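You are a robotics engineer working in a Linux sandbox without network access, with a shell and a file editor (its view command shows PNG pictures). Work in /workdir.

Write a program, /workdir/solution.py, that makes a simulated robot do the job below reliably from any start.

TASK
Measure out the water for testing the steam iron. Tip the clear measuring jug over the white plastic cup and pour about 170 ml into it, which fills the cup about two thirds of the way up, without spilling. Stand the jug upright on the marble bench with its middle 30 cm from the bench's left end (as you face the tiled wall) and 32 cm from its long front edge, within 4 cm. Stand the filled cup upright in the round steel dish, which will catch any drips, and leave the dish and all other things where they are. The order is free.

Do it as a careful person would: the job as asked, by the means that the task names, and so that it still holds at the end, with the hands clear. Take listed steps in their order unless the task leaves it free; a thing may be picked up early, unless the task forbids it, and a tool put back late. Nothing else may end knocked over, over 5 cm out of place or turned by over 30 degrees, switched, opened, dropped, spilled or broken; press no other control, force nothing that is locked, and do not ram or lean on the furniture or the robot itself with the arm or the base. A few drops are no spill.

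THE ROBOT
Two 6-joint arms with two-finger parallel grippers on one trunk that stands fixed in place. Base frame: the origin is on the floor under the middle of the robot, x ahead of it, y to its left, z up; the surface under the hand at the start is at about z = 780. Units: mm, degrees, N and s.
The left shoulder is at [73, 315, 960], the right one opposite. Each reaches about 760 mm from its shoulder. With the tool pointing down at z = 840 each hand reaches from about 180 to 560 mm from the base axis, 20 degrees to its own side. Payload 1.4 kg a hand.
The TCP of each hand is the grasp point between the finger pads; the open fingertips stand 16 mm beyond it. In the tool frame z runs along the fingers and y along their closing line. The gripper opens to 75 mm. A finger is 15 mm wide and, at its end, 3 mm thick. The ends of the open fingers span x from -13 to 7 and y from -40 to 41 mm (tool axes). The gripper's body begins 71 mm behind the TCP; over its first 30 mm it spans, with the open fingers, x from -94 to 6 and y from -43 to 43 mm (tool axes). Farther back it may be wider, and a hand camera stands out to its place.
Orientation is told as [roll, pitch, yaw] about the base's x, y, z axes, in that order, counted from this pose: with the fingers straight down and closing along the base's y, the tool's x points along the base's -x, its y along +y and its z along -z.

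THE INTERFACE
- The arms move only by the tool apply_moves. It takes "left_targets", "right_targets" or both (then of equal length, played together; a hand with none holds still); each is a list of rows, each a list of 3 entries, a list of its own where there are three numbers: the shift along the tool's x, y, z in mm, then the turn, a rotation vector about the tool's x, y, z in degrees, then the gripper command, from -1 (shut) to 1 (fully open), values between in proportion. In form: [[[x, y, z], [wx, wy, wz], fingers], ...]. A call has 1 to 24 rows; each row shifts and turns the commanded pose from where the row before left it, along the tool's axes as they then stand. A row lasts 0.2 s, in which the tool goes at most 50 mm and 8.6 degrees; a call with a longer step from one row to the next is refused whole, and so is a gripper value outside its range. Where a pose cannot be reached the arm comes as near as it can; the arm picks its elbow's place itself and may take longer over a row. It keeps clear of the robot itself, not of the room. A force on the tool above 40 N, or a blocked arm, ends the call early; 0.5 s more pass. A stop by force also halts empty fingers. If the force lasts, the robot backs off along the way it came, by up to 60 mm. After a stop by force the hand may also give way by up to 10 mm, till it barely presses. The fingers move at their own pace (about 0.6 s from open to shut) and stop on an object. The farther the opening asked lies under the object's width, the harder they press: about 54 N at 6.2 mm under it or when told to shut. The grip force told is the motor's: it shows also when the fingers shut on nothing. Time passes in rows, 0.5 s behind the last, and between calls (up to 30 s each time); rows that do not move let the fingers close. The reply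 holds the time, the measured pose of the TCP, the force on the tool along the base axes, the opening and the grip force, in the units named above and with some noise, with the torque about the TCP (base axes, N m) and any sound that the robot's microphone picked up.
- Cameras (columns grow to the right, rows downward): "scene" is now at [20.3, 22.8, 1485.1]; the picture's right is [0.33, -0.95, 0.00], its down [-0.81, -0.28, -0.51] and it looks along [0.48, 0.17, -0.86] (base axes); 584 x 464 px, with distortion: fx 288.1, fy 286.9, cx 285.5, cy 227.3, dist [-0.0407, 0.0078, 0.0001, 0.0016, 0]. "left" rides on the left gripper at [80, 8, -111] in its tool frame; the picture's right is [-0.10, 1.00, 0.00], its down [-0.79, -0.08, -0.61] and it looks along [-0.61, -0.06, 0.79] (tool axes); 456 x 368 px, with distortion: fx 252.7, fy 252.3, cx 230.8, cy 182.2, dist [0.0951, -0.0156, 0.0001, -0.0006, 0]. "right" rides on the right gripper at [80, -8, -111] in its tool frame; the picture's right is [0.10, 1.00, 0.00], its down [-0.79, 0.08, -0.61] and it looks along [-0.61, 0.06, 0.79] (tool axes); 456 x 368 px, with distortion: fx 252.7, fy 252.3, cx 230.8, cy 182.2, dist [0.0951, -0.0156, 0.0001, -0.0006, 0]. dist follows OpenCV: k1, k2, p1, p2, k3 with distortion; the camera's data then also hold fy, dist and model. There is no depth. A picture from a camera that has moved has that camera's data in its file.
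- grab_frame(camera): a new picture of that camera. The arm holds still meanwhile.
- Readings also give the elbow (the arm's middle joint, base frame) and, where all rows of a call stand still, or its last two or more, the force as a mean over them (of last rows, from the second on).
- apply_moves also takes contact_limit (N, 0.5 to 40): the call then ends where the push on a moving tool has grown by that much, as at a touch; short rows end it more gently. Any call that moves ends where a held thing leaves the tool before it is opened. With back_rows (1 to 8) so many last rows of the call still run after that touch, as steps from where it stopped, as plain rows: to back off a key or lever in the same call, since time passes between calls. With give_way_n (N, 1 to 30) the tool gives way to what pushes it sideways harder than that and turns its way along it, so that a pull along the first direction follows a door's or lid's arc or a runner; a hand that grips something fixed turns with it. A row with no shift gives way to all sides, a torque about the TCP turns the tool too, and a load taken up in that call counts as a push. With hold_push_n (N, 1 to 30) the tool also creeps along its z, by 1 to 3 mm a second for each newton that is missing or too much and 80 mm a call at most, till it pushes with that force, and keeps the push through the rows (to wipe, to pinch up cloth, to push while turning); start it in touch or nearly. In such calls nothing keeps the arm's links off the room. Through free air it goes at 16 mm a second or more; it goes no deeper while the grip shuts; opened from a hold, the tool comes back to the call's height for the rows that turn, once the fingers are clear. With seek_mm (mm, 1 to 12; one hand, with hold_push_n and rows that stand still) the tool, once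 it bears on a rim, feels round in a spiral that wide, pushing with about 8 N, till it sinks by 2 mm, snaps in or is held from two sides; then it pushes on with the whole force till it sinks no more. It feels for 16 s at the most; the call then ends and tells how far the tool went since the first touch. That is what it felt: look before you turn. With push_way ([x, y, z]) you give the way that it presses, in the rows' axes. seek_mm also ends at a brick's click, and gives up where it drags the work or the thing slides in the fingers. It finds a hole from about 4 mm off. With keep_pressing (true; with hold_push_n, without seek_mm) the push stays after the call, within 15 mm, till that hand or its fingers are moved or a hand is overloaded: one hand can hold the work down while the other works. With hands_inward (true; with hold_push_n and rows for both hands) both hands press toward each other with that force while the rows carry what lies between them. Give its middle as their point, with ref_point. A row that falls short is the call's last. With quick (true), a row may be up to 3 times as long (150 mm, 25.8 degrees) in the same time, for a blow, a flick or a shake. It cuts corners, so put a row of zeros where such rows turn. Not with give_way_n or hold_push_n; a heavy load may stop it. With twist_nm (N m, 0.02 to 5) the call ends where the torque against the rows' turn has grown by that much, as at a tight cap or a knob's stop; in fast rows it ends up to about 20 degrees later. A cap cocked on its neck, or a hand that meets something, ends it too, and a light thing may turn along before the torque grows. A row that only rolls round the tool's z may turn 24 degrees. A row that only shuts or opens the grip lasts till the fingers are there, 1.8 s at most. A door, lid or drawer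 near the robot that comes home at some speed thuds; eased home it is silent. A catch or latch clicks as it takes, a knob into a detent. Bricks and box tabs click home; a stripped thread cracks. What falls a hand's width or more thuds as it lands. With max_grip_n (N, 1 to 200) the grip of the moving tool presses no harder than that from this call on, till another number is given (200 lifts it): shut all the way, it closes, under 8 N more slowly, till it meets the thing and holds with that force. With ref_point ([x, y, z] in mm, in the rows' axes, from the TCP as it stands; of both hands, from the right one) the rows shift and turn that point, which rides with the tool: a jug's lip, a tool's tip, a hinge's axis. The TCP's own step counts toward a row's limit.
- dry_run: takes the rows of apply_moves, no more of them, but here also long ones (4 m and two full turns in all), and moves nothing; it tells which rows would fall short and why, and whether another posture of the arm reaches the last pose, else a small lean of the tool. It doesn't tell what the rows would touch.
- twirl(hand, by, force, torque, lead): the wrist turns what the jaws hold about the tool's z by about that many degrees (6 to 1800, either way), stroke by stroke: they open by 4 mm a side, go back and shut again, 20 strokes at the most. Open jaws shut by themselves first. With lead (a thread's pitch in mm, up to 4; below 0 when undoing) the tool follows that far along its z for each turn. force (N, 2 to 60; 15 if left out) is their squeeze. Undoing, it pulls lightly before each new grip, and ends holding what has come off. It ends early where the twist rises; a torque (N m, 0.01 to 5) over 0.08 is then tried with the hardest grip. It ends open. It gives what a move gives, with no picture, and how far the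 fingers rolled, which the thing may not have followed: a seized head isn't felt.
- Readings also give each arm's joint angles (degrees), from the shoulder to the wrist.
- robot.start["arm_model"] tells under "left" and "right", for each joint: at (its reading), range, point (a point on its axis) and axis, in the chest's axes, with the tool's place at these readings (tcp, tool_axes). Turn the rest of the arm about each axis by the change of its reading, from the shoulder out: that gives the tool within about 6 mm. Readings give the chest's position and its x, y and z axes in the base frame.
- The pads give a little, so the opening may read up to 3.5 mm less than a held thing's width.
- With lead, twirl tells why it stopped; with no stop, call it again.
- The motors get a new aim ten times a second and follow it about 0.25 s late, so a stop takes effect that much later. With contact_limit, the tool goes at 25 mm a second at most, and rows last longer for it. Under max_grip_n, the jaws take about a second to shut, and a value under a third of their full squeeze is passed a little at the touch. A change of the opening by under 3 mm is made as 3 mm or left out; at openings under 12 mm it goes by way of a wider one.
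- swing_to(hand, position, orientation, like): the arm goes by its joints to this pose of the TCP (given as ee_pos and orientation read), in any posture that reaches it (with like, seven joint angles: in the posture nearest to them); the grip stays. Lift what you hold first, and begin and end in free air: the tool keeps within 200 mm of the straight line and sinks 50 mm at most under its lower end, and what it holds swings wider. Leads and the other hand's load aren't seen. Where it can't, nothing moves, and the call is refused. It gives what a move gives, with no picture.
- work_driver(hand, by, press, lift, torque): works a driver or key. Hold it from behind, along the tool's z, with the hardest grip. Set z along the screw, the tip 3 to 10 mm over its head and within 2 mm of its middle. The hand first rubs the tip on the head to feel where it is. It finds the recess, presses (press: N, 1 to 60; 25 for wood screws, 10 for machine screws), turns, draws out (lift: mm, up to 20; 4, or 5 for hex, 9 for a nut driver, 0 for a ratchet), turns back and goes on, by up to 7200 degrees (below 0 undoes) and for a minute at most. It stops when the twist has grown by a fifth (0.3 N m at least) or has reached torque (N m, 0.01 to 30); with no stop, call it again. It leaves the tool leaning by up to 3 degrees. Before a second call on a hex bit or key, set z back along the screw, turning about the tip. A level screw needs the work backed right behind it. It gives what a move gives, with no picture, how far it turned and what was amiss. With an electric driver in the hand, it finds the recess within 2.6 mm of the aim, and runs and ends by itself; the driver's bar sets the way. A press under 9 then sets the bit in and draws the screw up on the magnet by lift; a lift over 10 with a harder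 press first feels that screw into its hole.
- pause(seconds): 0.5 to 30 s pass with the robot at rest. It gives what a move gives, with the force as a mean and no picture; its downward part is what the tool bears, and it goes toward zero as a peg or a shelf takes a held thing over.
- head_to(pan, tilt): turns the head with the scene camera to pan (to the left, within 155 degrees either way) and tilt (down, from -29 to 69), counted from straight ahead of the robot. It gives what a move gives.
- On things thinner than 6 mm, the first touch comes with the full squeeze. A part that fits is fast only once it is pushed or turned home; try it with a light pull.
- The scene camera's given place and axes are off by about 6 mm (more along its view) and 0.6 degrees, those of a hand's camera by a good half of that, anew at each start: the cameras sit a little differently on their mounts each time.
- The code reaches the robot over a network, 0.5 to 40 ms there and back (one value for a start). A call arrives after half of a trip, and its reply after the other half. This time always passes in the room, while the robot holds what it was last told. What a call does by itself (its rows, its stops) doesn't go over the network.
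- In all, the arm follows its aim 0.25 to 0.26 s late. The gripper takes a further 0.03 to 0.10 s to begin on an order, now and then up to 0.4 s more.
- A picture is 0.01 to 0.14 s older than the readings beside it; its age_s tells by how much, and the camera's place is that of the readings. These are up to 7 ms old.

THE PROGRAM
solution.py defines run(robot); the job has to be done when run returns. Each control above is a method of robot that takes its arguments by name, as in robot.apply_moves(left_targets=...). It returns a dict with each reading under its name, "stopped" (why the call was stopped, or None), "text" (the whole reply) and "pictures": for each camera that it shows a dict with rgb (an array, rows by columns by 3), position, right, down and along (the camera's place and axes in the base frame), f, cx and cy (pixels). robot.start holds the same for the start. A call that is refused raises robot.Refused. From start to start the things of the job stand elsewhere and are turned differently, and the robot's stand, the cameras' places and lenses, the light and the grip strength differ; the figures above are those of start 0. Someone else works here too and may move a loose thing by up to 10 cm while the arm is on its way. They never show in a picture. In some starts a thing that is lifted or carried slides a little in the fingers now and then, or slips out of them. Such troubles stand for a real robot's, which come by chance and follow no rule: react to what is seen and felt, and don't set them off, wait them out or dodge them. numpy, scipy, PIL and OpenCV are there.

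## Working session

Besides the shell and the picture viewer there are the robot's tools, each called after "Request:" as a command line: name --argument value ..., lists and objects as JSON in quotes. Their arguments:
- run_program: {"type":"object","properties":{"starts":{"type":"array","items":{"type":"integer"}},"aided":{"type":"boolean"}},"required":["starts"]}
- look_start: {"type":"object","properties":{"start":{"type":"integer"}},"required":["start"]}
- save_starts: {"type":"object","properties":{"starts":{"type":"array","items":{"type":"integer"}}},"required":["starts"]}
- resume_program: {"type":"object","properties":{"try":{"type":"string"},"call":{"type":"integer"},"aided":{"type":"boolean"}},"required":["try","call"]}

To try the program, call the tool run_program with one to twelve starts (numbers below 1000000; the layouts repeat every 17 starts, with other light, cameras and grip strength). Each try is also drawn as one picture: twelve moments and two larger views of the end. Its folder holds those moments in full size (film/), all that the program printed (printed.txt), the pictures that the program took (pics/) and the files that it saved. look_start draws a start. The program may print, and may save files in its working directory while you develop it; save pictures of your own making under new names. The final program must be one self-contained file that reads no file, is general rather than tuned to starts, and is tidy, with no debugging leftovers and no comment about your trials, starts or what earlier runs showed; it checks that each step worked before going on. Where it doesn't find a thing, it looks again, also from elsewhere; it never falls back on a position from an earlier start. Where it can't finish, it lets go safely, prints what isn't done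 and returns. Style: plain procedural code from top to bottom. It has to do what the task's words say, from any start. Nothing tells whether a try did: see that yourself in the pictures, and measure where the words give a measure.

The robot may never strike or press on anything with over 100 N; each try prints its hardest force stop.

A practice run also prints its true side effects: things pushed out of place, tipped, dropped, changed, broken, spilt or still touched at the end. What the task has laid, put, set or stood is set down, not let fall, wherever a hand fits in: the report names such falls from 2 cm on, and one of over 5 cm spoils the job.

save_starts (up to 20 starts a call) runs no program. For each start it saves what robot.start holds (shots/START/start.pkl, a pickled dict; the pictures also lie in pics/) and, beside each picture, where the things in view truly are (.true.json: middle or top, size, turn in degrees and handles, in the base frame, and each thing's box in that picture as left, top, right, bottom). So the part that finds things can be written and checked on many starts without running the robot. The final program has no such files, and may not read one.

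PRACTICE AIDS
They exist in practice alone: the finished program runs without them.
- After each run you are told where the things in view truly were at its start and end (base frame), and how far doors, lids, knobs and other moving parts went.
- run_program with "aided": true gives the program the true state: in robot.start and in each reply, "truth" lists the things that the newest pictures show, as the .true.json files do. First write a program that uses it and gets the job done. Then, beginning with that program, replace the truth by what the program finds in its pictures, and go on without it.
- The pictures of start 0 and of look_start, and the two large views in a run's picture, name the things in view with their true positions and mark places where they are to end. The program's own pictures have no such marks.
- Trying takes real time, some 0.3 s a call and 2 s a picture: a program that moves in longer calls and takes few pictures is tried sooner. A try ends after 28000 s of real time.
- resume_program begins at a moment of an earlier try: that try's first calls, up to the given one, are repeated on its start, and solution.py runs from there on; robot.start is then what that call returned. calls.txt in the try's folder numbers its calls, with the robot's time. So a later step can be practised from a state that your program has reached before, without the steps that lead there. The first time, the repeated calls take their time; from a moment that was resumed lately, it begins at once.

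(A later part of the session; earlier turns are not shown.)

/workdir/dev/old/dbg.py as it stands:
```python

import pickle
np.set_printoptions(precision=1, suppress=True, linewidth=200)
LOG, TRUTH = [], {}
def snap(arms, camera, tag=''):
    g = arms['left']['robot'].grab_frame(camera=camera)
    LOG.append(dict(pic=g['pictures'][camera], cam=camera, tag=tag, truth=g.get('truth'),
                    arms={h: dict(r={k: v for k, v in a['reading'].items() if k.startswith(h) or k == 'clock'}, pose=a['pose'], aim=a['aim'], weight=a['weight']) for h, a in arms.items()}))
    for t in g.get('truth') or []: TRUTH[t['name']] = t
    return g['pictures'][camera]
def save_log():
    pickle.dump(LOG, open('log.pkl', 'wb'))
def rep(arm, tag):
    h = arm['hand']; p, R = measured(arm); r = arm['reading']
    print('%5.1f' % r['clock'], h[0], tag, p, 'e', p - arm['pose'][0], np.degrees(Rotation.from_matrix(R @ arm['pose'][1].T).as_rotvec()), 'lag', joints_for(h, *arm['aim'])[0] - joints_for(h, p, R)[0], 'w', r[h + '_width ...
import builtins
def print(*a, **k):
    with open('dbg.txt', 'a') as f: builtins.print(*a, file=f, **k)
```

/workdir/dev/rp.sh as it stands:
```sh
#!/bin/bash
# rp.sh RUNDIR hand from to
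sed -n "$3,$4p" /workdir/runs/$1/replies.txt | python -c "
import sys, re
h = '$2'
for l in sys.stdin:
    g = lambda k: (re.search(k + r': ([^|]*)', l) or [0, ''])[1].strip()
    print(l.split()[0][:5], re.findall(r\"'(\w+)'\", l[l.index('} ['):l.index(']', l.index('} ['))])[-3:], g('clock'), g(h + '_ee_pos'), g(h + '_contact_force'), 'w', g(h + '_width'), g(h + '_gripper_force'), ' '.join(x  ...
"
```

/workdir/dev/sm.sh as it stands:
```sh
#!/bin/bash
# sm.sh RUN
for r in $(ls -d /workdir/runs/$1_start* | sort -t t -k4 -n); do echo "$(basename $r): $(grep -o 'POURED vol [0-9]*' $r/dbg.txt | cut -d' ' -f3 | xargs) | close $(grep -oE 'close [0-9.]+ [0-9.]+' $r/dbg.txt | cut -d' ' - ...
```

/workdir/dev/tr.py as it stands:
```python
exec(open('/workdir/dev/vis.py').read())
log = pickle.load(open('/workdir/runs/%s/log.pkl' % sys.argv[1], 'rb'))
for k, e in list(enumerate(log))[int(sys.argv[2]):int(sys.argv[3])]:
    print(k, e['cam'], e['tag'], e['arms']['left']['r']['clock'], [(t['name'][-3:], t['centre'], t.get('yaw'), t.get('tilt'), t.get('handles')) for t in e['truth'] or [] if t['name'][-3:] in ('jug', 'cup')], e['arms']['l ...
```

```bash
cd /workdir/dev; ./sm.sh 059; grep -vE "^scan|tilt|^   jug" ../runs/059_start44/dbg.txt | tail -32 | cut -c1-190; ./rp.sh 059_start44 right 100 160 | grep -E "grasp|bring|lower|check|withdr" | cut -c1-220; python tr.py 059_start44 28 50 | cut -c1-230
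```

```text
059_start25: 165 | close 0.51 0.58 0.62 0.69 0.75 | over 0.6 | watch 0.68 | jugfit 0.35 cupfit 0.58
059_start32: 169 | close 0.47 0.54 0.66 0.66 0.64 | over 0.64 | watch 0.65 | jugfit 0.39 cupfit 0.54
059_start36: 167 | close 0.62 0.59 0.68 0.66 0.69 | over 0.66 | watch 0.7 | jugfit 0.39 cupfit 0.61
059_start38: 162 | close 0.49 0.43 0.65 0.66 0.64 | over 0.53 | watch 0.7 | jugfit 0.47 cupfit 0.53
059_start39: 167 | close 0.42 0.35 0.65 0.72 0.7 | over 0.46 | watch 0.71 | jugfit 0.52 cupfit 0.54
     ANCHOR left [-0.6  1.7  2.8 -7.   1.4  1.3]
059_start40: 174 | close 0.57 0.57 0.72 0.73 0.7 | over 0.58 | watch 0.76 | jugfit 0.40 cupfit 0.64
059_start41: 172 | close 0.41 0.45 0.65 0.68 0.72 | over 0.58 | watch 0.68 | jugfit 0.46 cupfit 0.57
059_start42: 174 | close 0.56 0.6 0.66 0.67 0.71 | over 0.6 | watch 0.69 | jugfit 0.38 cupfit 0.56
059_start43: 172 | close 0.62 0.59 0.65 0.66 0.64 | over 0.61 | watch 0.66 | jugfit 0.34 cupfit 0.59
     WIDTH 69.40 72.20 11.30 [0.4 0.7 3.5]
059_start44: 160 | close 0.55 0.49 0.66 0.65 0.62 0.65 0.65 0.58 0.68 0.58 0.65 | over 0.59 | watch 0.58 | jugfit 0.45 cupfit 0.53
     WIDTH 69.20 72.00 12.30 [-0.2 -1.5 -4.1]
     A step did not work: the cup has slid in the fingers
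     WIDTH 69.20 71.70 8.40 [0.9 1.3 4.7]
     STOP apply_moves stopped in row 15 (right hand): the held thing left the tool; the commanded pose is now the measured one
     A step did not work: the right hand was stopped: stopped in row 15 (right hand): the held thing left the tool; the commanded pose is now the
     ANCHOR right [-0.5 -1.2 -0.   5.7 -1.3 -1.4]
059_start45: 172 | close 0.62 0.46 0.63 0.68 0.71 | over 0.65 | watch 0.68 | jugfit 0.50 cupfit 0.59
059_start46: 170 | close 0.62 0.64 0.74 0.73 0.69 | over 0.61 | watch 0.74 | jugfit 0.39 cupfit 0.60
TRUE [[549.0, 258.0, 854.0], -125.0, 3] slid False
jug off [ 7.1 10.8  0. ] cup off [ 50.6 312.1   0. ]
[0.66 0.66 0.66 0.66] [0.66 0.66 0.65 0.66] close 80.00 0.66 [-22.3   5.3 -16.4] [ 6.  -1.6 -3.9] None
close 45.00 0.65 [-1.1  3.1  1.3] [-0.7  0.7 -0. ] None
close 24.00 0.62 [1.1 1.4 2.7] [ 1.5  0.9 -0. ] None
176.2 r grasp [401.6 105.6 859.9] e [-0.1  0.3 -0.3] [-0.1 -0.1  0.2] trim [-0.   0.1  0.   0.1  0.1  0.2] w 69.20
WIDTH 69.20 72.00 12.30 [-0.2 -1.5 -4.1]
  then 72.00 12.90 [-0.2 -1.5 -4.1]
179.3 r cup up [401.5 103.8 886.1] e [-0.2 -1.5 -4.1] [-0.3  0.7 -0.1] trim [-0.  -0.1  0.  -0.2 -0.  -0. ] w 72.00
184.2 r cup down, sunk 16 [404.  107.2 883.3] e [ 2.3  1.9 10.5] [ 1.3 -1.  -0.1] trim [-0.  -0.5  0.  -0.2 -0.  -0.1] w 72.00
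#33 A step did not work: the cup has slid in the fingers
jug off [ 6.4 10.3  0. ] cup off [ 53.8 316.1   0. ]
[0.65 0.65 0.65 0.65] [0.65 0.65 0.65 0.65] close 80.00 0.65 [-21.3   6.7 -16.7] [ 5.2 -1.4  0. ] None
close 45.00 0.65 [-2.7 -1.   3.7] [ 0.1 -0.2  0. ] None
close 24.00 0.58 [ 2.9  0.7 -1.9] [-1.1  0.8 -0. ] None
222.5 r grasp [405.7 107.9 861.5] e [0.7 0.7 1.5] [ 0.1 -0.2  0.1] trim [ 0.1  0.3 -0.2  0.2  0.1 -0. ] w 69.20
224.4 r cup up [404.3 104.8 881.5] e [-0.7 -2.4 -8.5] [-0.9  0.7  0. ] trim [ 0.1 -0.2 -0.3 -0.   0.1 -0. ] w 69.20
229.1 r cup hop [384.6 -10.4 924.1] e [-0.5  0.6 -1.9] [-0.4  0.2  0.2] trim [-0.1 -0.5 -0.  -0.3  0.2 -0.1] w 69.20
WIDTH 69.20 71.70 8.40 [0.9 1.3 4.7]
  then 71.70 8.40 [0.9 1.5 4.8]
STOP apply_moves stopped in row 15 (right hand): the held thing left the tool; the commanded pose is now the measured one
#39 A step did not work: the right hand was stopped: stopped in row 15 (right hand): the held thing left the tool; the commanded pose is now the measured one
jug off [ 6.6 10.4  0. ] cup off [ 55.7 272.3   0. ]
[0.68 0.67 0.68 0.68] [0.68 0.67 0.68 0.68] close 80.00 0.68 [-18.9   4.8 -19. ] [ 4.1 -0.2  0. ] None
close 45.00 0.58 [0.1 2.  2.2] [-0.6 -0.2 -0. ] None
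close 24.00 0.65 [-2.3 -0.5  5.5] [ 1.2 -0.5 -0. ] None
278.4 r grasp [409.5  65.3 861.1] e [-0.2  1.5  2.2] [ 0.4 -0.4 -0. ] trim [-0.   0.  -1.5 -1.7  0.1 -0.1] w 69.20
280.3 r cup up [410.4  65.3 884.9] e [ 0.7  1.5 -4. ] [-0.3  0.3 -0.1] trim [-0.1 -0.6 -1.1 -1.8  0.2 -0.1] w 69.20
284.7 r cup hop [396.4  -8.  924.9] e [1.7 2.4 0. ] [-0.3 -0.1  0.1] trim [-0.1 -0.4 -0.5 -2.6  0.1  0.4] w 69.20
300.5 r cup down, sunk 0 [ 342.5 -207.5  870. ] e [-12.2   1.5   0.1] [0.8 2.2 0.8] trim [ 0.5  0.2  1.8 -3.   1.6  3. ] w 69.20
ANCHOR right [-0.5 -1.2 -0.   5.7 -1.3 -1.4]
jug off [ 6.8 10.6  0. ] cup off [-17.7   4.   14. ]
apply ['grasp', 'set_fingers', 'send'] 176.2 [401.6, 105.6, 859.9] [-2.1, -1.2, -0.1] w 69.2 16.0 
apply ['bring_cup', 'follow', 'send'] 178.1 [401.5, 103.8, 886.1] [-0.5, -1.8, -0.1] w 72.0 12.3 
pause ['bring_cup', 'follow', 'check'] 179.3 [401.5, 103.8, 886.1] [-1.1, -0.2, -1.7] w 72.0 12.9 
apply ['lower_cup', 'follow', 'send'] 183.1 [404.8, 108.2, 883.9] [-1.4, -2.5, -0.6] w 72.0 12.9 
apply ['lower_cup', 'follow', 'send'] 184.2 [404.0, 107.2, 883.3] [-0.4, -1.0, 1.6] w 72.0 12.4 
apply ['withdraw', 'set_fingers', 'send'] 185.8 [403.9, 107.3, 883.2] [0.6, -1.1, 0.6] w 75.0 0.1 
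apply ['withdraw', 'follow', 'send'] 188.5 [358.9, 58.7, 884.6] [2.6, 1.9, -1.4] w 75.0 0.1 
apply ['grasp', 'set_fingers', 'send'] 222.5 [405.7, 107.9, 861.5] [-0.3, -0.8, 0.7] w 69.2 16.2 
apply ['bring_cup', 'follow', 'send'] 224.4 [404.3, 104.8, 881.5] [1.3, 0.3, -3.6] w 69.2 17.0 
apply ['bring_cup', 'follow', 'send'] 227.0 [385.2, -9.3, 890.8] [-1.1, 1.6, 0.0] w 69.2 16.6 
apply ['bring_cup', 'follow', 'send'] 229.1 [384.6, -10.4, 924.1] [1.8, 0.5, -0.2] w 69.2 16.3 
pause ['glide', 'follow', 'check'] 233.6 [352.5, -207.8, 930.8] [-1.0, 1.0, -1.4] w 71.7 8.4 
apply ['withdraw', 'set_fingers', 'send'] 241.2 [405.2, 68.7, 937.9] [-0.5, 0.3, -0.4] w 75.0 0.1 
apply ['withdraw', 'follow', 'send'] 243.9 [360.0, 13.1, 931.8] [0.1, 1.3, -1.6] w 75.0 0.1 
apply ['grasp', 'set_fingers', 'send'] 278.4 [409.5, 65.3, 861.1] [-0.4, -1.7, 1.5] w 69.2 16.3 
apply ['bring_cup', 'follow', 'send'] 280.3 [410.4, 65.3, 884.9] [0.5, 1.4, -2.1] w 69.2 15.4 
apply ['bring_cup', 'follow', 'send'] 282.6 [395.6, -11.7, 892.5] [-1.3, -0.2, 0.0] w 69.2 16.1 
apply ['bring_cup', 'follow', 'send'] 284.7 [396.4, -8.0, 924.9] [-1.1, -1.7, -4.3] w 69.2 16.2 
apply ['lower_cup', 'follow', 'send'] 299.4 [341.8, -206.7, 870.7] [-1.2, 0.6, -0.4] w 69.2 16.0 
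apply ['lower_cup', 'follow', 'send'] 300.5 [342.5, -207.5, 870.0] [0.0, 0.1, 1.8] w 69.2 15.9 
apply ['withdraw', 'set_fingers', 'send'] 302.2 [340.6, -207.9, 867.8] [-1.1, 0.1, 0.6] w 75.0 0.0 
apply ['withdraw', 'follow', 'send'] 305.0 [306.4, -263.2, 877.0] [-1.1, 3.4, -0.1] w 75.0 0.2 
swing ['withdraw', 'follow', 'bear'] 305.8 [317.4, -258.4, 879.1] [0.1, -0.9, 3.1] w 75.0 0.0 
28 left serve_jug lower_jug 134.8 [('jug', [549.0, 258.0, 854.0], -125.0, 3, [[502.0, 192.0, 858.0]]), ('cup', [415.0, 98.0, 830.0], 126.0, 0, None)] [499.3, 194.1, 862.7]
29 scene survey 149.3 [('jug', [551.0, 259.0, 852.0], -124.0, 0, [[506.0, 192.0, 860.0]]), ('cup', [415.0, 98.0, 830.0], 126.0, 0, None)] [99.2, 527.0, 1011.5]
30 right serve_cup close_in 160.6 [('jug', [551.0, 259.0, 852.0], -124.0, 0, [[506.0, 192.0, 860.0]]), ('cup', [415.0, 98.0, 830.0], 126.0, 0, None)] [99.2, 526.7, 1011.1]
31 right serve_cup close_in 164.5 [('jug', [551.0, 259.0, 852.0], -124.0, 0, [[506.0, 192.0, 860.0]]), ('cup', [415.0, 98.0, 830.0], 126.0, 0, None)] [99.0, 526.9, 1011.0]
32 right serve_cup close_in 169.7 [('jug', [551.0, 259.0, 852.0], -124.0, 0, [[506.0, 192.0, 860.0]]), ('cup', [415.0, 98.0, 830.0], 126.0, 0, None)] [99.0, 526.8, 1010.9]
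33 scene survey 199.1 [('jug', [551.0, 259.0, 852.0], -124.0, 0, [[506.0, 192.0, 860.0]]), ('cup', [418.0, 101.0, 830.0], 125.0, 0, None)] [99.0, 526.5, 1010.4]
34 right serve_cup close_in 210.3 [('jug', [551.0, 259.0, 852.0], -124.0, 0, [[506.0, 192.0, 860.0]]), ('cup', [418.0, 101.0, 830.0], 125.0, 0, None)] [99.0, 526.4, 1010.3]
35 right serve_cup close_in 213.1 [('jug', [551.0, 259.0, 852.0], -124.0, 0, [[506.0, 192.0, 860.0]]), ('cup', [418.0, 101.0, 830.0], 125.0, 0, None)] [99.0, 526.4, 1010.3]
36 right serve_cup close_in 216.1 [('jug', [551.0, 259.0, 852.0], -124.0, 0, [[506.0, 192.0, 860.0]]), ('cup', [418.0, 101.0, 830.0], 125.0, 0, None)] [99.1, 526.4, 1010.3]
37 scene serve_cup 224.4 [('jug', [551.0, 259.0, 852.0], -124.0, 0, [[506.0, 192.0, 860.0]]), ('cup', [415.0, 98.0, 849.0], 125.0, 1, None)] [99.1, 526.4, 1010.2]
38 scene serve_cup 234.7 [('jug', [551.0, 259.0, 852.0], -124.0, 0, [[506.0, 192.0, 860.0]]), ('cup', [377.0, -168.0, 871.0], 146.0, 59, None)] [99.1, 526.4, 1010.2]
39 scene survey 253.7 [('jug', [551.0, 259.0, 852.0], -124.0, 0, [[506.0, 192.0, 860.0]]), ('cup', [421.0, 56.0, 830.0], 124.0, 0, None)] [99.1, 526.3, 1010.1]
40 right serve_cup close_in 268.1 [('jug', [551.0, 259.0, 852.0], -124.0, 0, [[506.0, 192.0, 860.0]]), ('cup', [421.0, 56.0, 830.0], 124.0, 0, None)] [99.1, 526.3, 1010.1]
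41 right serve_cup close_in 272.0 [('jug', [551.0, 259.0, 852.0], -124.0, 0, [[506.0, 192.0, 860.0]]), ('cup', [421.0, 56.0, 830.0], 124.0, 0, None)] [99.1, 526.3, 1010.1]
42 right serve_cup close_in 274.1 [('jug', [551.0, 259.0, 852.0], -124.0, 0, [[506.0, 192.0, 860.0]]), ('cup', [421.0, 56.0, 830.0], 124.0, 0, None)] [99.1, 526.3, 1010.1]
43 scene serve_cup 280.3 [('jug', [551.0, 259.0, 852.0], -124.0, 0, [[506.0, 192.0, 860.0]]), ('cup', [421.0, 57.0, 853.0], 124.0, 1, None)] [99.1, 526.3, 1010.1]
44 scene serve_cup 291.4 [('jug', [551.0, 259.0, 852.0], -124.0, 0, [[506.0, 192.0, 860.0]]), ('cup', [347.0, -209.0, 893.0], 136.0, 7, None)] [99.1, 526.3, 1010.1]
45 scene survey 315.1 [('jug', [551.0, 259.0, 852.0], -124.0, 0, [[506.0, 192.0, 860.0]]), ('cup', [347.0, -207.0, 844.0], 132.0, 0, None)] [99.1, 526.3, 1010.1]
```

```bash
cd /workdir/dev; wc -l *.py; cat mk.sh; cat job.py
```

```text
    77 a1.py
    82 a2.py
   122 a3.py
   101 a4.py
    58 base.py
    21 cal.py
    22 cal2.py
   241 core.py
    10 d1.py
    35 dbg.py
    54 e1.py
    37 e10.py
    30 e11.py
    15 e12.py
    18 e13.py
    28 e14.py
    26 e15.py
    15 e16.py
    41 e2.py
    23 e3.py
    34 e4.py
    25 e5.py
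    29 e6.py
    39 e7.py
    25 e8.py
    22 e9.py
     4 ed.py
    70 ex.py
    46 fit0.py
   413 job.py
     8 lay.py
    18 marg.py
    31 mont.py
    27 oldcam.py
    12 patch.py
     9 pj.py
   302 plan.py
    22 plan0.py
    49 plan1.py
    13 plan2.py
     6 plan3.py
    12 plan4.py
    14 s1.py
   261 see.py
    42 shape.py
    39 shape2.py
    11 sv.py
    25 t.py
     4 tr.py
    26 vis.py
    10 vis0.py
    23 wl.py
  2727 total
#!/bin/bash
# mk.sh [final]
cd /workdir/dev
if [ "$1" = final ]; then cat head.py core.py plan.py see.py job.py | grep -v '#dbg$' > ../solution.py
else cat core.py plan.py see.py dbg.py job.py > ../solution.py; fi
python -m py_compile ../solution.py && wc -l ../solution.py


# ---------------------------------------------------------------- the job

WANTED, SHORT, AFTER_FLOW = 170.0, 150.0, 0.35
GOAL_FROM_END, GOAL_FROM_FRONT = 300.0, 320.0
JUG_OPENING, JUG_SLIDE = 38.0, 35.0
CUP_OPENING, CUP_WEIGHT, CUP_LIFT, CUP_HOP = 75.0, 1.9, 30.0, 66.0
# The fit from which a thing is seen without doubt in the head's picture.
SURE = {'dish': 0.3, 'cup': 0.42, 'jug': 0.43}
# Where the left arm waits (swing, reach) and how far the head turns, in each further look at the bench.
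LOOKS = ((80.0, 230.0, 0.0), (-30.0, 400.0, 0.0), (80.0, 230.0, -20.0), (-30.0, 400.0, 20.0), (125.0, 260.0, 15.0))


def cup_volume(level):
    return np.pi * np.mean(cup_inside(np.linspace(CUP_FLOOR, level, 20)) ** 2) * max(level - CUP_FLOOR, 0.0) / 1000.0


def jug_weight(level):
    return 1.05 + 9.81e-6 * np.pi * (jug_radius(level / 2.0) - JUG_WALL) ** 2 * (level - JUG_FLOOR)


def jug_level(weight):
    levels = np.linspace(JUG_FLOOR, LIP[2], 30)
    return float(np.interp(weight, jug_weight(levels), levels))


def pouring_onset(level):
    """The tilt at which the water reaches the jug's lip."""
    return np.degrees(np.arctan2(LIP[2] - level, JUG_TOP))


def travel(arm, goal, things):
    if np.linalg.norm(arm['pose'][0] - goal[0]) > 1.0:
        follow(arm, plan_travel(arm['hand'], arm['pose'], goal, things))


def park(arm, scene, swing=80.0, reach=230.0):
    """Take the empty hand out of the way, high enough to pass over the jug wherever it may stand."""
    anywhere = [0.0, 0.0, 2000.0, BENCH_Z + LIP[2]]
    travel(arm, parked(arm['hand'], swing if arm['hand'] == 'left' else -swing, reach), np.vstack([obstacles(scene), anywhere]))


def scene_picture(robot):
    return study(robot.grab_frame(camera='scene')['pictures']['scene'])


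def bench_places(scene, name):
    """Where a thing may stand: on the bench, clear of the things that are easier to find, or, the cup, on the floor of the dish."""
    deep, along = np.meshgrid(np.arange(20.0, 520.0, 7.0), np.arange(20.0, 1100.0, 7.0))
    places = scene['corner'] + np.outer(deep, way(scene['depth'])) + np.outer(along, way(scene['depth'] - 90.0))
    apart = {other: np.linalg.norm(places - scene.get(other, np.inf), axis=1) for other in ('dish', 'cup')}
    if name == 'cup':
        return np.vstack([places[apart['dish'] > DISH_TOP + CUP_FOOT], places[apart['dish'] < DISH_TOP - CUP_TOP] + DISH_FLOOR * UP])
    if name == 'jug':
        return places[(apart['dish'] > DISH_TOP + JUG_FOOT - 10.0) & (apart['cup'] > CUP_TOP + JUG_FOOT - 10.0)]
    return places


def locate(picture, scene, name, to_beat=0.0):
    """Note where a thing stands if the head's picture shows it. Gives how well it does: from 1 on, there is no doubt."""
    fits = [scan(picture, name, bench_places(scene, name), scene['level']), name in scene and in_place(picture, name, scene[name], scene['level'])]
    note('scan', name, [found and (found['foot'], round(found['score'], 2), found['level'] and round(found['level'])) for found in fits])  #dbg
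    if not any(fits):
        return to_beat
    found = best_of(filter(None, fits))
    if found['score'] / SURE[name] > to_beat:
        scene[name] = np.array([*found['foot'][:2], BENCH_Z + DISH_FLOOR * (found['foot'][2] > BENCH_Z + DISH_FLOOR / 2.0)])
        scene['level'] = np.clip(found['level'] or scene['level'], 20.0, 105.0)
    return max(found['score'] / SURE[name], to_beat)


def survey(arms, scene):
    """Find the bench, the dish, the cup and the jug with the head's camera, looking again past the arm where one is hidden."""
    robot, seen, pictures = arms['left']['robot'], {'dish': 0.0, 'cup': 0.0, 'jug': 0.0}, []
    pan, tilt = robot.start['head pan, tilt']
    park(arms['right'], scene)
    for swing, reach, aside in LOOKS:
        park(arms['left'], scene, swing, reach)
        robot.head_to(pan=pan + aside, tilt=tilt)
        pictures.append(scene_picture(robot))
        if 'corner' not in scene:
            scene.update(find_bench(pictures[-1]))
        while 'corner' in scene and pictures:
            picture = pictures.pop(0)
            seen = {name: well if well >= 1.0 else locate(picture, scene, name, well) for name, well in seen.items()}
        if min(seen.values()) >= 1.0:
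            break
    if not min(seen.values()):
        raise Trouble('the %s was not seen' % (min(seen, key=seen.get) if 'corner' in scene else 'bench'))


def glance(robot, scene):
    """Before the jug is carried past them: see whether someone has moved the dish or the cup."""
    picture, fresh = scene_picture(robot), dict(scene)
    for name in ('dish', 'cup'):
        if locate(picture, fresh, name) and 12.0 < flat(fresh[name] - scene[name]) < 130.0:
            note('MOVED', name, fresh[name] - scene[name])  #dbg
            scene[name] = fresh[name]


def close_in(arm, outline, seen, hold, stages):
    """Lead the open hand to its hold on a thing (a pose in the thing's axes), fitting the thing anew at each stage."""
    for back, spread, enough in stages:
        glide(arm, drawn_back((seen['foot'] + seen['axes'] @ hold[0], seen['axes'] @ hold[1]), back), 9.0)
        picture, last = hand_picture(arm), seen
        finder = search if back == stages[0][0] else fit
        seen = best_of([finder(picture, outline, seen['foot'], seen['axes'], spread, seen['level'], 24, 600) for _ in range(2)])
        note('close', back, round(seen['score'], 2), (seen['foot'] - last['foot']) @ arm['pose'][1], rv(seen['axes'], last['axes']), seen['level'])  #dbg
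        if seen['score'] < enough:
            raise Trouble('the %s hand does not see clearly what it is to take' % arm['hand'])
    glide(arm, (seen['foot'] + seen['axes'] @ hold[0], seen['axes'] @ hold[1]), 6.0)
    return seen


def grasp(arm, least, most, force):
    """Shut the fingers on a thing whose width lies between these bounds."""
    set_fingers(arm, 0.0, max_grip_n=force)
    rep(arm, 'grasp')  #dbg
    if not least < width(arm) < most:
        raise Trouble('the %s hand has not got a proper hold' % arm['hand'])
    arm['grip'], arm['slid'] = width(arm), False


def withdraw(arm, opening):
    """Open the hand and draw it straight back from the thing that it was at."""
    arm['grip'], arm['weight'] = None, 0.0
    if arm['opening'] != opening:
        set_fingers(arm, opening)
    follow(arm, line(arm['pose'], drawn_back(arm['pose'], 65.0, 10.0), 8.0))


def camera_offset(foot, surveyed):
    """How far the hand finds a thing from where the head's camera had it; the same is to be expected of other places."""
    offset = foot - surveyed
    return offset if flat(offset) < 30.0 else offset * UP


def lift_jug(left, scene):
    """Take up the jug's weight by degrees, and raise it a little."""
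    foot, spout = left['pose'][0] - jug_axes(scene['spout'], 0.0) @ GRIP_POINT, scene['spout']
    left['centre'] = jug_load_centre(left['side'])
    for rise, share in ((0.0, 0.5), (8.0, 1.0), (24.0, 1.0), (JUG_LIFT, 1.0), (JUG_LIFT, 1.0)):
        left['weight'] = share * jug_weight(scene['level'])
        bear(left, holding((foot + rise * UP, spout, 0.0), left['side'], share * GRIP_FLEX), rise > 10.0)
        if left['slid']:
            raise Trouble('the jug has slid in the fingers')
    rep(left, 'lifted')  #dbg


def carry(arms, end, scene):
    """Carry the jug to a pose. Once it has slid down in the fingers, it is not tipped any more, and the hand goes on higher."""
    left = arms['left']
    start = held_jug((left['pose'][0] - left['offset'], left['pose'][1]), left['side'])
    other_arm = arm_balls('right', arms['right']['pose'])
    for point, axes in plan_carry(start, end, left['side'], left['weight'], obstacles(scene, 'cup', 'dish'), other_arm):
        bear(left, (point + left['offset'] + JUG_SLIDE * left['slid'] * UP, axes))
        note('%.0f' % (measured(left)[0] - left['pose'][0])[2], end=' ')  #dbg
        if left['slid'] and end[2]:
            raise Trouble('the jug has slid in the fingers')
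    note(WHY['carry'])  #dbg


def lower_jug(left, bench):
    """Lower the jug until the bench (at this height, as the arm reads it) bears it, and hand its weight over by degrees."""
    left['robot'].grab_frame(camera='left')  #dbg
    foot, spout, _ = held_jug(left['pose'], left['side'])
    weight = left['weight']
    while foot[2] > bench and measured(left)[0][2] < left['pose'][0][2] + 22.0:
        foot[2] = max(foot[2] - 14.0, bench)
        bear(left, holding((foot, spout, 0.0), left['side']), False)
    foot[2] += max(measured(left)[0][2] - left['pose'][0][2] - 10.0, 0.0)
    rep(left, 'touched')  #dbg
    for share in (0.5, 0.0):
        left['weight'], left['trim'] = share * weight, share * left['trim']
        bear(left, holding((foot, spout, 0.0), left['side'], share * GRIP_FLEX), False)
    rep(left, 'lowered')  #dbg
    left['robot'].grab_frame(camera='left')  #dbg
    note('TRUE', TRUTH.get(NAMES['jug']) and [TRUTH[NAMES['jug']][k] for k in ('centre', 'yaw', 'tilt')], 'slid', left['slid'])  #dbg


def set_watch(arms, scene):
    """Bring the right camera to where it sees into the cup. Gives the spout's heading for pouring, and the cup as that camera sees it."""
    right = arms['right']
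    glance(right['robot'], scene)
    spout, watch = plan_pour(scene, arms['left']['side'], jug_weight(scene['level']), pouring_onset(scene['level']))
    right['opening'] = 4.0
    travel(right, watch, obstacles(scene, 'cup', 'dish', 'jug'))
    cup = search(hand_picture(right), near_cup_outline, scene['cup'], np.eye(3), [13, 13, 10, 3, 3, 0, 0])
    note('watch', round(cup['score'], 2), cup['foot'] - scene['cup'], rv(cup['axes'], np.eye(3)), 'onset', pouring_onset(scene['level']), 'side', arms['left']['side'])  #dbg
    if cup['score'] < 0.43 or flat(cup['foot'] - scene['cup']) > 45.0:
        raise Trouble('the cup is not seen where it stood')
    return spout, cup


def watch_cup(right, cup):
    picture = hand_picture(right)
    cup = fit(picture, near_cup_outline, cup['foot'], cup['axes'], [3, 3, 0.5, 0, 0, 0, 0], None, 15, 300)
    if cup['score'] < 0.36:
        raise Trouble('the cup is not seen where it stood')
    return picture, cup


def tip(left, hold, jug):
    axes = jug_axes(jug[1], jug[2])
    bear(left, (jug[0] + axes @ hold['point'], axes @ hold['axes']))


def mend_hold(left, hold, picture, cup, place, trust, finder=fit):
    """Fit the held jug beside the cup, and mend the hold (the tool's pose in the jug's axes) by what is seen. Gives whether it was."""
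    point, axes = measured(left)
    upright = cup['axes'] @ axes @ hold['axes'].T
    foot = cup['foot'] + cup['axes'] @ (point - place) - upright @ hold['point']
    spread = [13, 13, 13, 3.5, 3.5, 4, 0] if finder is search else [5, 5, 5, 1.5, 1.5, 1.5, 0]
    seen = best_of([finder(picture, jug_outline, foot, upright, spread, None, 21, 400) for _ in range(2 if trust == 1.0 else 1)])
    note('   jug %.2f cup %.2f' % (seen['score'], cup['score']), end=' ')  #dbg
    if seen['score'] < 0.28:
        return False
    lip = place + (seen['foot'] + seen['axes'] @ LIP - cup['foot']) @ cup['axes']
    note('lip', (lip - place - CUP_HEIGHT * UP) @ turn(UP, heading(upright[:, 0])), 'rot', rv(seen['axes'], upright) @ turn(UP, heading(upright[:, 0])), end=' ')  #dbg
    if trust == 1.0:
        hold['axes'] = seen['axes'].T @ cup['axes'] @ axes
    miss = hold['axes'] @ axes.T @ (point - lip) + LIP - hold['point']
    hold['point'] = hold['point'] + max(trust, 1.0 - 8.0 / (np.linalg.norm(miss) + 1e-9)) * miss
    return True


def pour(arms, scene, spout, cup):
    """Tip the jug over the cup while the right camera watches its lip and the rising water."""
    left, right, onset = arms['left'], arms['right'], pouring_onset(scene['level'])
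    weight, tilt, near, unseen = left['weight'], onset - 17.0, 0.0, 0
    carry(arms, pouring(scene['cup'], spout, tilt, near), scene)
    place = scene['cup'] + left['offset']
    hold = {'point': GRIP_POINT, 'axes': holding((place, 0.0, 0.0), left['side'])[1]}
    try:
        for short, nearer, finder in ((17.0, 0.0, search), (14.0, 0.5, fit), (11.5, 0.9, fit), (8.5, 1.0, fit), (6.0, 1.0, fit)):
            picture, cup = watch_cup(right, cup)
            if left['slid'] or not mend_hold(left, hold, picture, cup, place, 1.0, finder):
                raise Trouble('the jug is not where it should be beside the cup')
            tilt, near = onset - short, nearer
            note('')  #dbg
            tip(left, hold, pouring(place, spout, tilt, near))
        volumes, clocks = [cup_volume(waterline(picture, cup))] * 2, [left['reading']['clock'] - 1.0] * 2
        while tilt < onset + (18.0 if volumes[-1] > volumes[0] + 45.0 else 9.0):
            picture, cup = watch_cup(right, cup)
            volumes.append(max(cup_volume(waterline(picture, cup)), volumes[-1]))
            clocks.append(left['reading']['clock'])
            rate = np.clip((volumes[-1] - volumes[-3]) / (clocks[-1] - clocks[-3]), 1.0, 30.0)
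            note('t %.1f tilt %.1f meas %.1f vol %.0f rate %.0f' % (clocks[-1], tilt, np.degrees(np.arccos((measured(left)[1] @ hold['axes'].T)[2, 2])), volumes[-1], rate), end=' ')  #dbg
            scene['poured'], left['weight'] = volumes[-1], weight - 0.00981 * (volumes[-1] - volumes[0])
            time_left = (WANTED - volumes[-1]) / rate - AFTER_FLOW
            if time_left < clocks[-1] - clocks[-2]:
                note('sleep %.2f' % time_left, end=' ')  #dbg
                time.sleep(max(time_left, 0.0))
                break
            unseen = 0 if mend_hold(left, hold, picture, cup, place, 0.3) else unseen + 1
            note('')  #dbg
            if left['slid'] or unseen > 3:
                raise Trouble('the jug is not where it should be over the cup')
            tilt += np.interp(volumes[-1], [40.0, 110.0], [1.4, 0.35])
            tip(left, hold, pouring(place, spout, tilt))
    finally:
        for back, most in ((7.0, 1.0), (14.0, 0.6), (40.0, 0.0)):
            if holds(left):
                tip(left, hold, pouring(place, spout, max(tilt - back, onset - 17.0), min(near, most)))
        left['offset'] = left['offset'] + max(hold['point'][2] - GRIP_POINT[2], 0.0) * UP
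    picture, cup = watch_cup(right, cup)
    scene['poured'] = cup_volume(waterline(picture, cup))
    note('\nPOURED vol %.0f' % scene['poured'], 'cup', round(cup['score'], 2), 'hold', hold['point'] - GRIP_POINT, 'offset', place - scene['cup'])  #dbg


def find_handle(left, scene):
    """The jug's pose as the left camera sees it from above; notes which way its spout points."""
    left['opening'] = JUG_OPENING
    travel(left, plan_look(scene), obstacles(scene, 'cup', 'dish', 'jug'))
    picture = hand_picture(left)
    seen = fit_handle(picture, search(picture, body_outline, scene['jug'], np.eye(3), [13, 13, 10, 3, 3, 0, 5], scene['level']))
    note('over', round(seen['score'], 2), seen['foot'] - scene['jug'], heading(seen['axes'][:, 0]), seen['level'])  #dbg
    if seen['score'] < 0.4 or flat(seen['foot'] - scene['jug']) > 55.0:
        raise Trouble('the jug is not seen where it stood')
    scene['spout'] = heading(seen['axes'][:, 0])
    return dict(seen, foot=(scene['jug'] + seen['foot']) / 2.0, axes=jug_axes(scene['spout'], 0.0))


def serve_jug(arms, scene):
    """Take the jug by its handle, fill the cup if it is still short of water, and stand the jug at its place."""
    left = arms['left']
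    seen = find_handle(left, scene)
    side = left['side'] = plan_side(scene)
    grip = holding((seen['foot'], scene['spout'], 0.0), side, 0.0)
    back = standoff('left', grip)
    travel(left, drawn_back(grip, back), obstacles(scene, 'cup', 'dish', 'jug'))
    try:
        seen = close_in(left, jug_outline, seen, holding((np.zeros(3), 0.0, 0.0), side, 0.0),
                        ((back, [10, 10, 10, 3, 3, 2.5, 2], 0.37), (42.0, [4, 4, 4, 1.5, 1.5, 1.5, 1], 0.32)))
        grasp(left, 7.0, 14.0, 200.0)
        scene['level'], scene['spout'] = seen['level'], heading(seen['axes'][:, 0])
        left['offset'] = camera_offset(left['pose'][0] - jug_axes(scene['spout'], 0.0) @ GRIP_POINT, scene['jug'])
        bench, watched = BENCH_Z + left['offset'][2], scene['poured'] < SHORT and set_watch(arms, scene)
        try:
            lift_jug(left, scene)
            try:
                if watched:
                    pour(arms, scene, *watched)
            finally:
                if holds(left):
                    scene['level'] = jug_level(left['weight'])
                    park(arms['right'], scene)
                    glance(left['robot'], scene)
                    scene['jug'], scene['spout'], _ = plan_stand(scene, side, left['weight'])
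                    carry(arms, (scene['jug'] + JUG_LIFT * UP, scene['spout'], 0.0), scene)
        finally:
            if holds(left):
                lower_jug(left, bench)
    finally:
        withdraw(left, JUG_OPENING)


def dish_shows(robot, scene):
    """Whether the head's camera sees the dish past the arm; it must not have been moved."""
    fresh = dict(scene)
    shows = locate(scene_picture(robot), fresh, 'dish') > 0.0
    if flat(fresh['dish'] - scene['dish']) > 12.0:
        raise Trouble('the dish has been moved')
    return shows


def cup_sunk(right):
    """How far the tapered cup has slid down in the fingers, by how much wider they have got."""
    return np.clip((width(right) - right['grip']) / 2.0 * CUP_HEIGHT / (CUP_TOP - CUP_FOOT), 0.0, 40.0)


def bring_cup(right, scene, over):
    """Lift the cup a little, take it low over the bench to the dish, and over its rim to this pose."""
    low = (right['pose'][0] + CUP_LIFT * UP, right['pose'][1])
    follow(right, line(right['pose'], low, 7.0))
    rep(right, 'cup up')  #dbg
    if right['slid']:
        raise Trouble('the cup has slid in the fingers')
    dish_shows(right['robot'], scene)
    for pose in line(low, (over[0] + (CUP_LIFT - CUP_HOP) * UP, over[1]), 8.0):
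        if flat(pose[0] - over[0]) < DISH_TOP + CUP_TOP + 30.0 or gap_to(arm_balls('right', pose), obstacles(scene, 'dish')) < 25.0:
            break
        low = pose
    follow(right, line(right['pose'], low, 18.0))
    follow(right, line(low, (low[0] + (CUP_HOP - CUP_LIFT + cup_sunk(right)) * UP, low[1]), 9.0))
    rep(right, 'cup hop')  #dbg
    glide(right, (over[0] + cup_sunk(right) * UP, over[1]), 18.0)
    if flat(measured(right)[0] - over[0]) > 22.0:
        raise Trouble('the dish is out of reach')
    if not dish_shows(right['robot'], scene) and not scene['dish doubted']:
        scene['dish doubted'] = True
        raise Trouble('the dish is not seen under the cup')


def lower_cup(right, pose):
    """Bring the cup over the place at which the tool would hold it in this pose, and set it down there."""
    glide(right, (np.append(pose[0][:2], right['pose'][0][2]), pose[1]), 18.0)
    sunk = cup_sunk(right)  #dbg
    follow(right, line(right['pose'], (pose[0] + (cup_sunk(right) - 3.0) * UP, pose[1]), 6.0), False)
    right['weight'] = 0.0
    follow(right, [right['pose']], False)
    rep(right, 'cup down, sunk %.0f' % sunk)  #dbg


def serve_cup(arms, scene):
    """Take the filled cup by its sides and stand it in the dish."""
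    right = arms['right']
    park(arms['left'], scene)
    lean, take, put = plan_cup(scene)
    right['opening'] = CUP_OPENING
    back = standoff('right', cup_pose(scene['cup'], take, lean))
    travel(right, cup_pose(scene['cup'], take, lean, back), obstacles(scene, 'cup', 'dish', 'jug'))
    try:
        close_in(right, cup_outline, {'foot': scene['cup'], 'axes': np.eye(3), 'level': None}, cup_pose(np.zeros(3), take, lean),
                 ((back, [13, 13, 10, 3, 3, 0, 0], 0.42), (45.0, [4, 4, 4, 1.5, 1.5, 0, 0], 0.38), (24.0, [2.5, 2.5, 2.5, 1, 1, 0, 0], 0.3)))
        grasp(right, 60.0, 73.0, 12.0)
        right['weight'], down = CUP_WEIGHT, right['pose']
        dish = scene['dish'] + camera_offset(down[0], cup_pose(scene['cup'], take, lean)[0])
        try:
            bring_cup(right, scene, cup_pose(dish + CUP_HOP * UP, put, lean))
            down, scene['cup'] = cup_pose(dish + DISH_FLOOR * UP, put, lean), scene['dish'] + DISH_FLOOR * UP
        finally:
            if holds(right):
                lower_cup(right, down)
    finally:
        withdraw(right, CUP_OPENING)


def still_to_do(scene):
    """What the last survey and the last look into the cup show to be undone, with the step that does it."""
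    return [(what, step) for what, step, undone in (
        ('the cup is not filled', serve_jug, scene['poured'] < SHORT),
        ('the jug does not stand at its place', serve_jug, 'jug' not in scene or flat(scene['jug'] - JUG_MIDDLE * way(scene['spout']) - scene['goal']) > 25.0),
        ('the cup does not stand in the dish', serve_cup, 'cup' not in scene or 'dish' not in scene or flat(scene['cup'] - scene['dish']) > DISH_TOP - CUP_FOOT)) if undone]


def run(robot):
    robot = spy(robot)  #dbg
    arms = {hand: new_arm(robot, hand) for hand in HANDS}
    scene = {'poured': 0.0, 'level': USUAL_LEVEL, 'spout': 0.0, 'dish doubted': False}
    for rounds_left in range(10, -1, -1):
        try:
            survey(arms, scene)
            note('jug off', scene['jug'] - JUG_MIDDLE * way(scene['spout']) - scene['goal'], 'cup off', scene['cup'] - scene['dish'])  #dbg
            if not still_to_do(scene) or not rounds_left:
                break
            still_to_do(scene)[0][1](arms, scene)
        except (Trouble, robot.Refused) as trouble:
            print('A step did not work:', trouble)
    for what, _ in still_to_do(scene):
        print('Not done:', what)
    finish()  #dbg
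```

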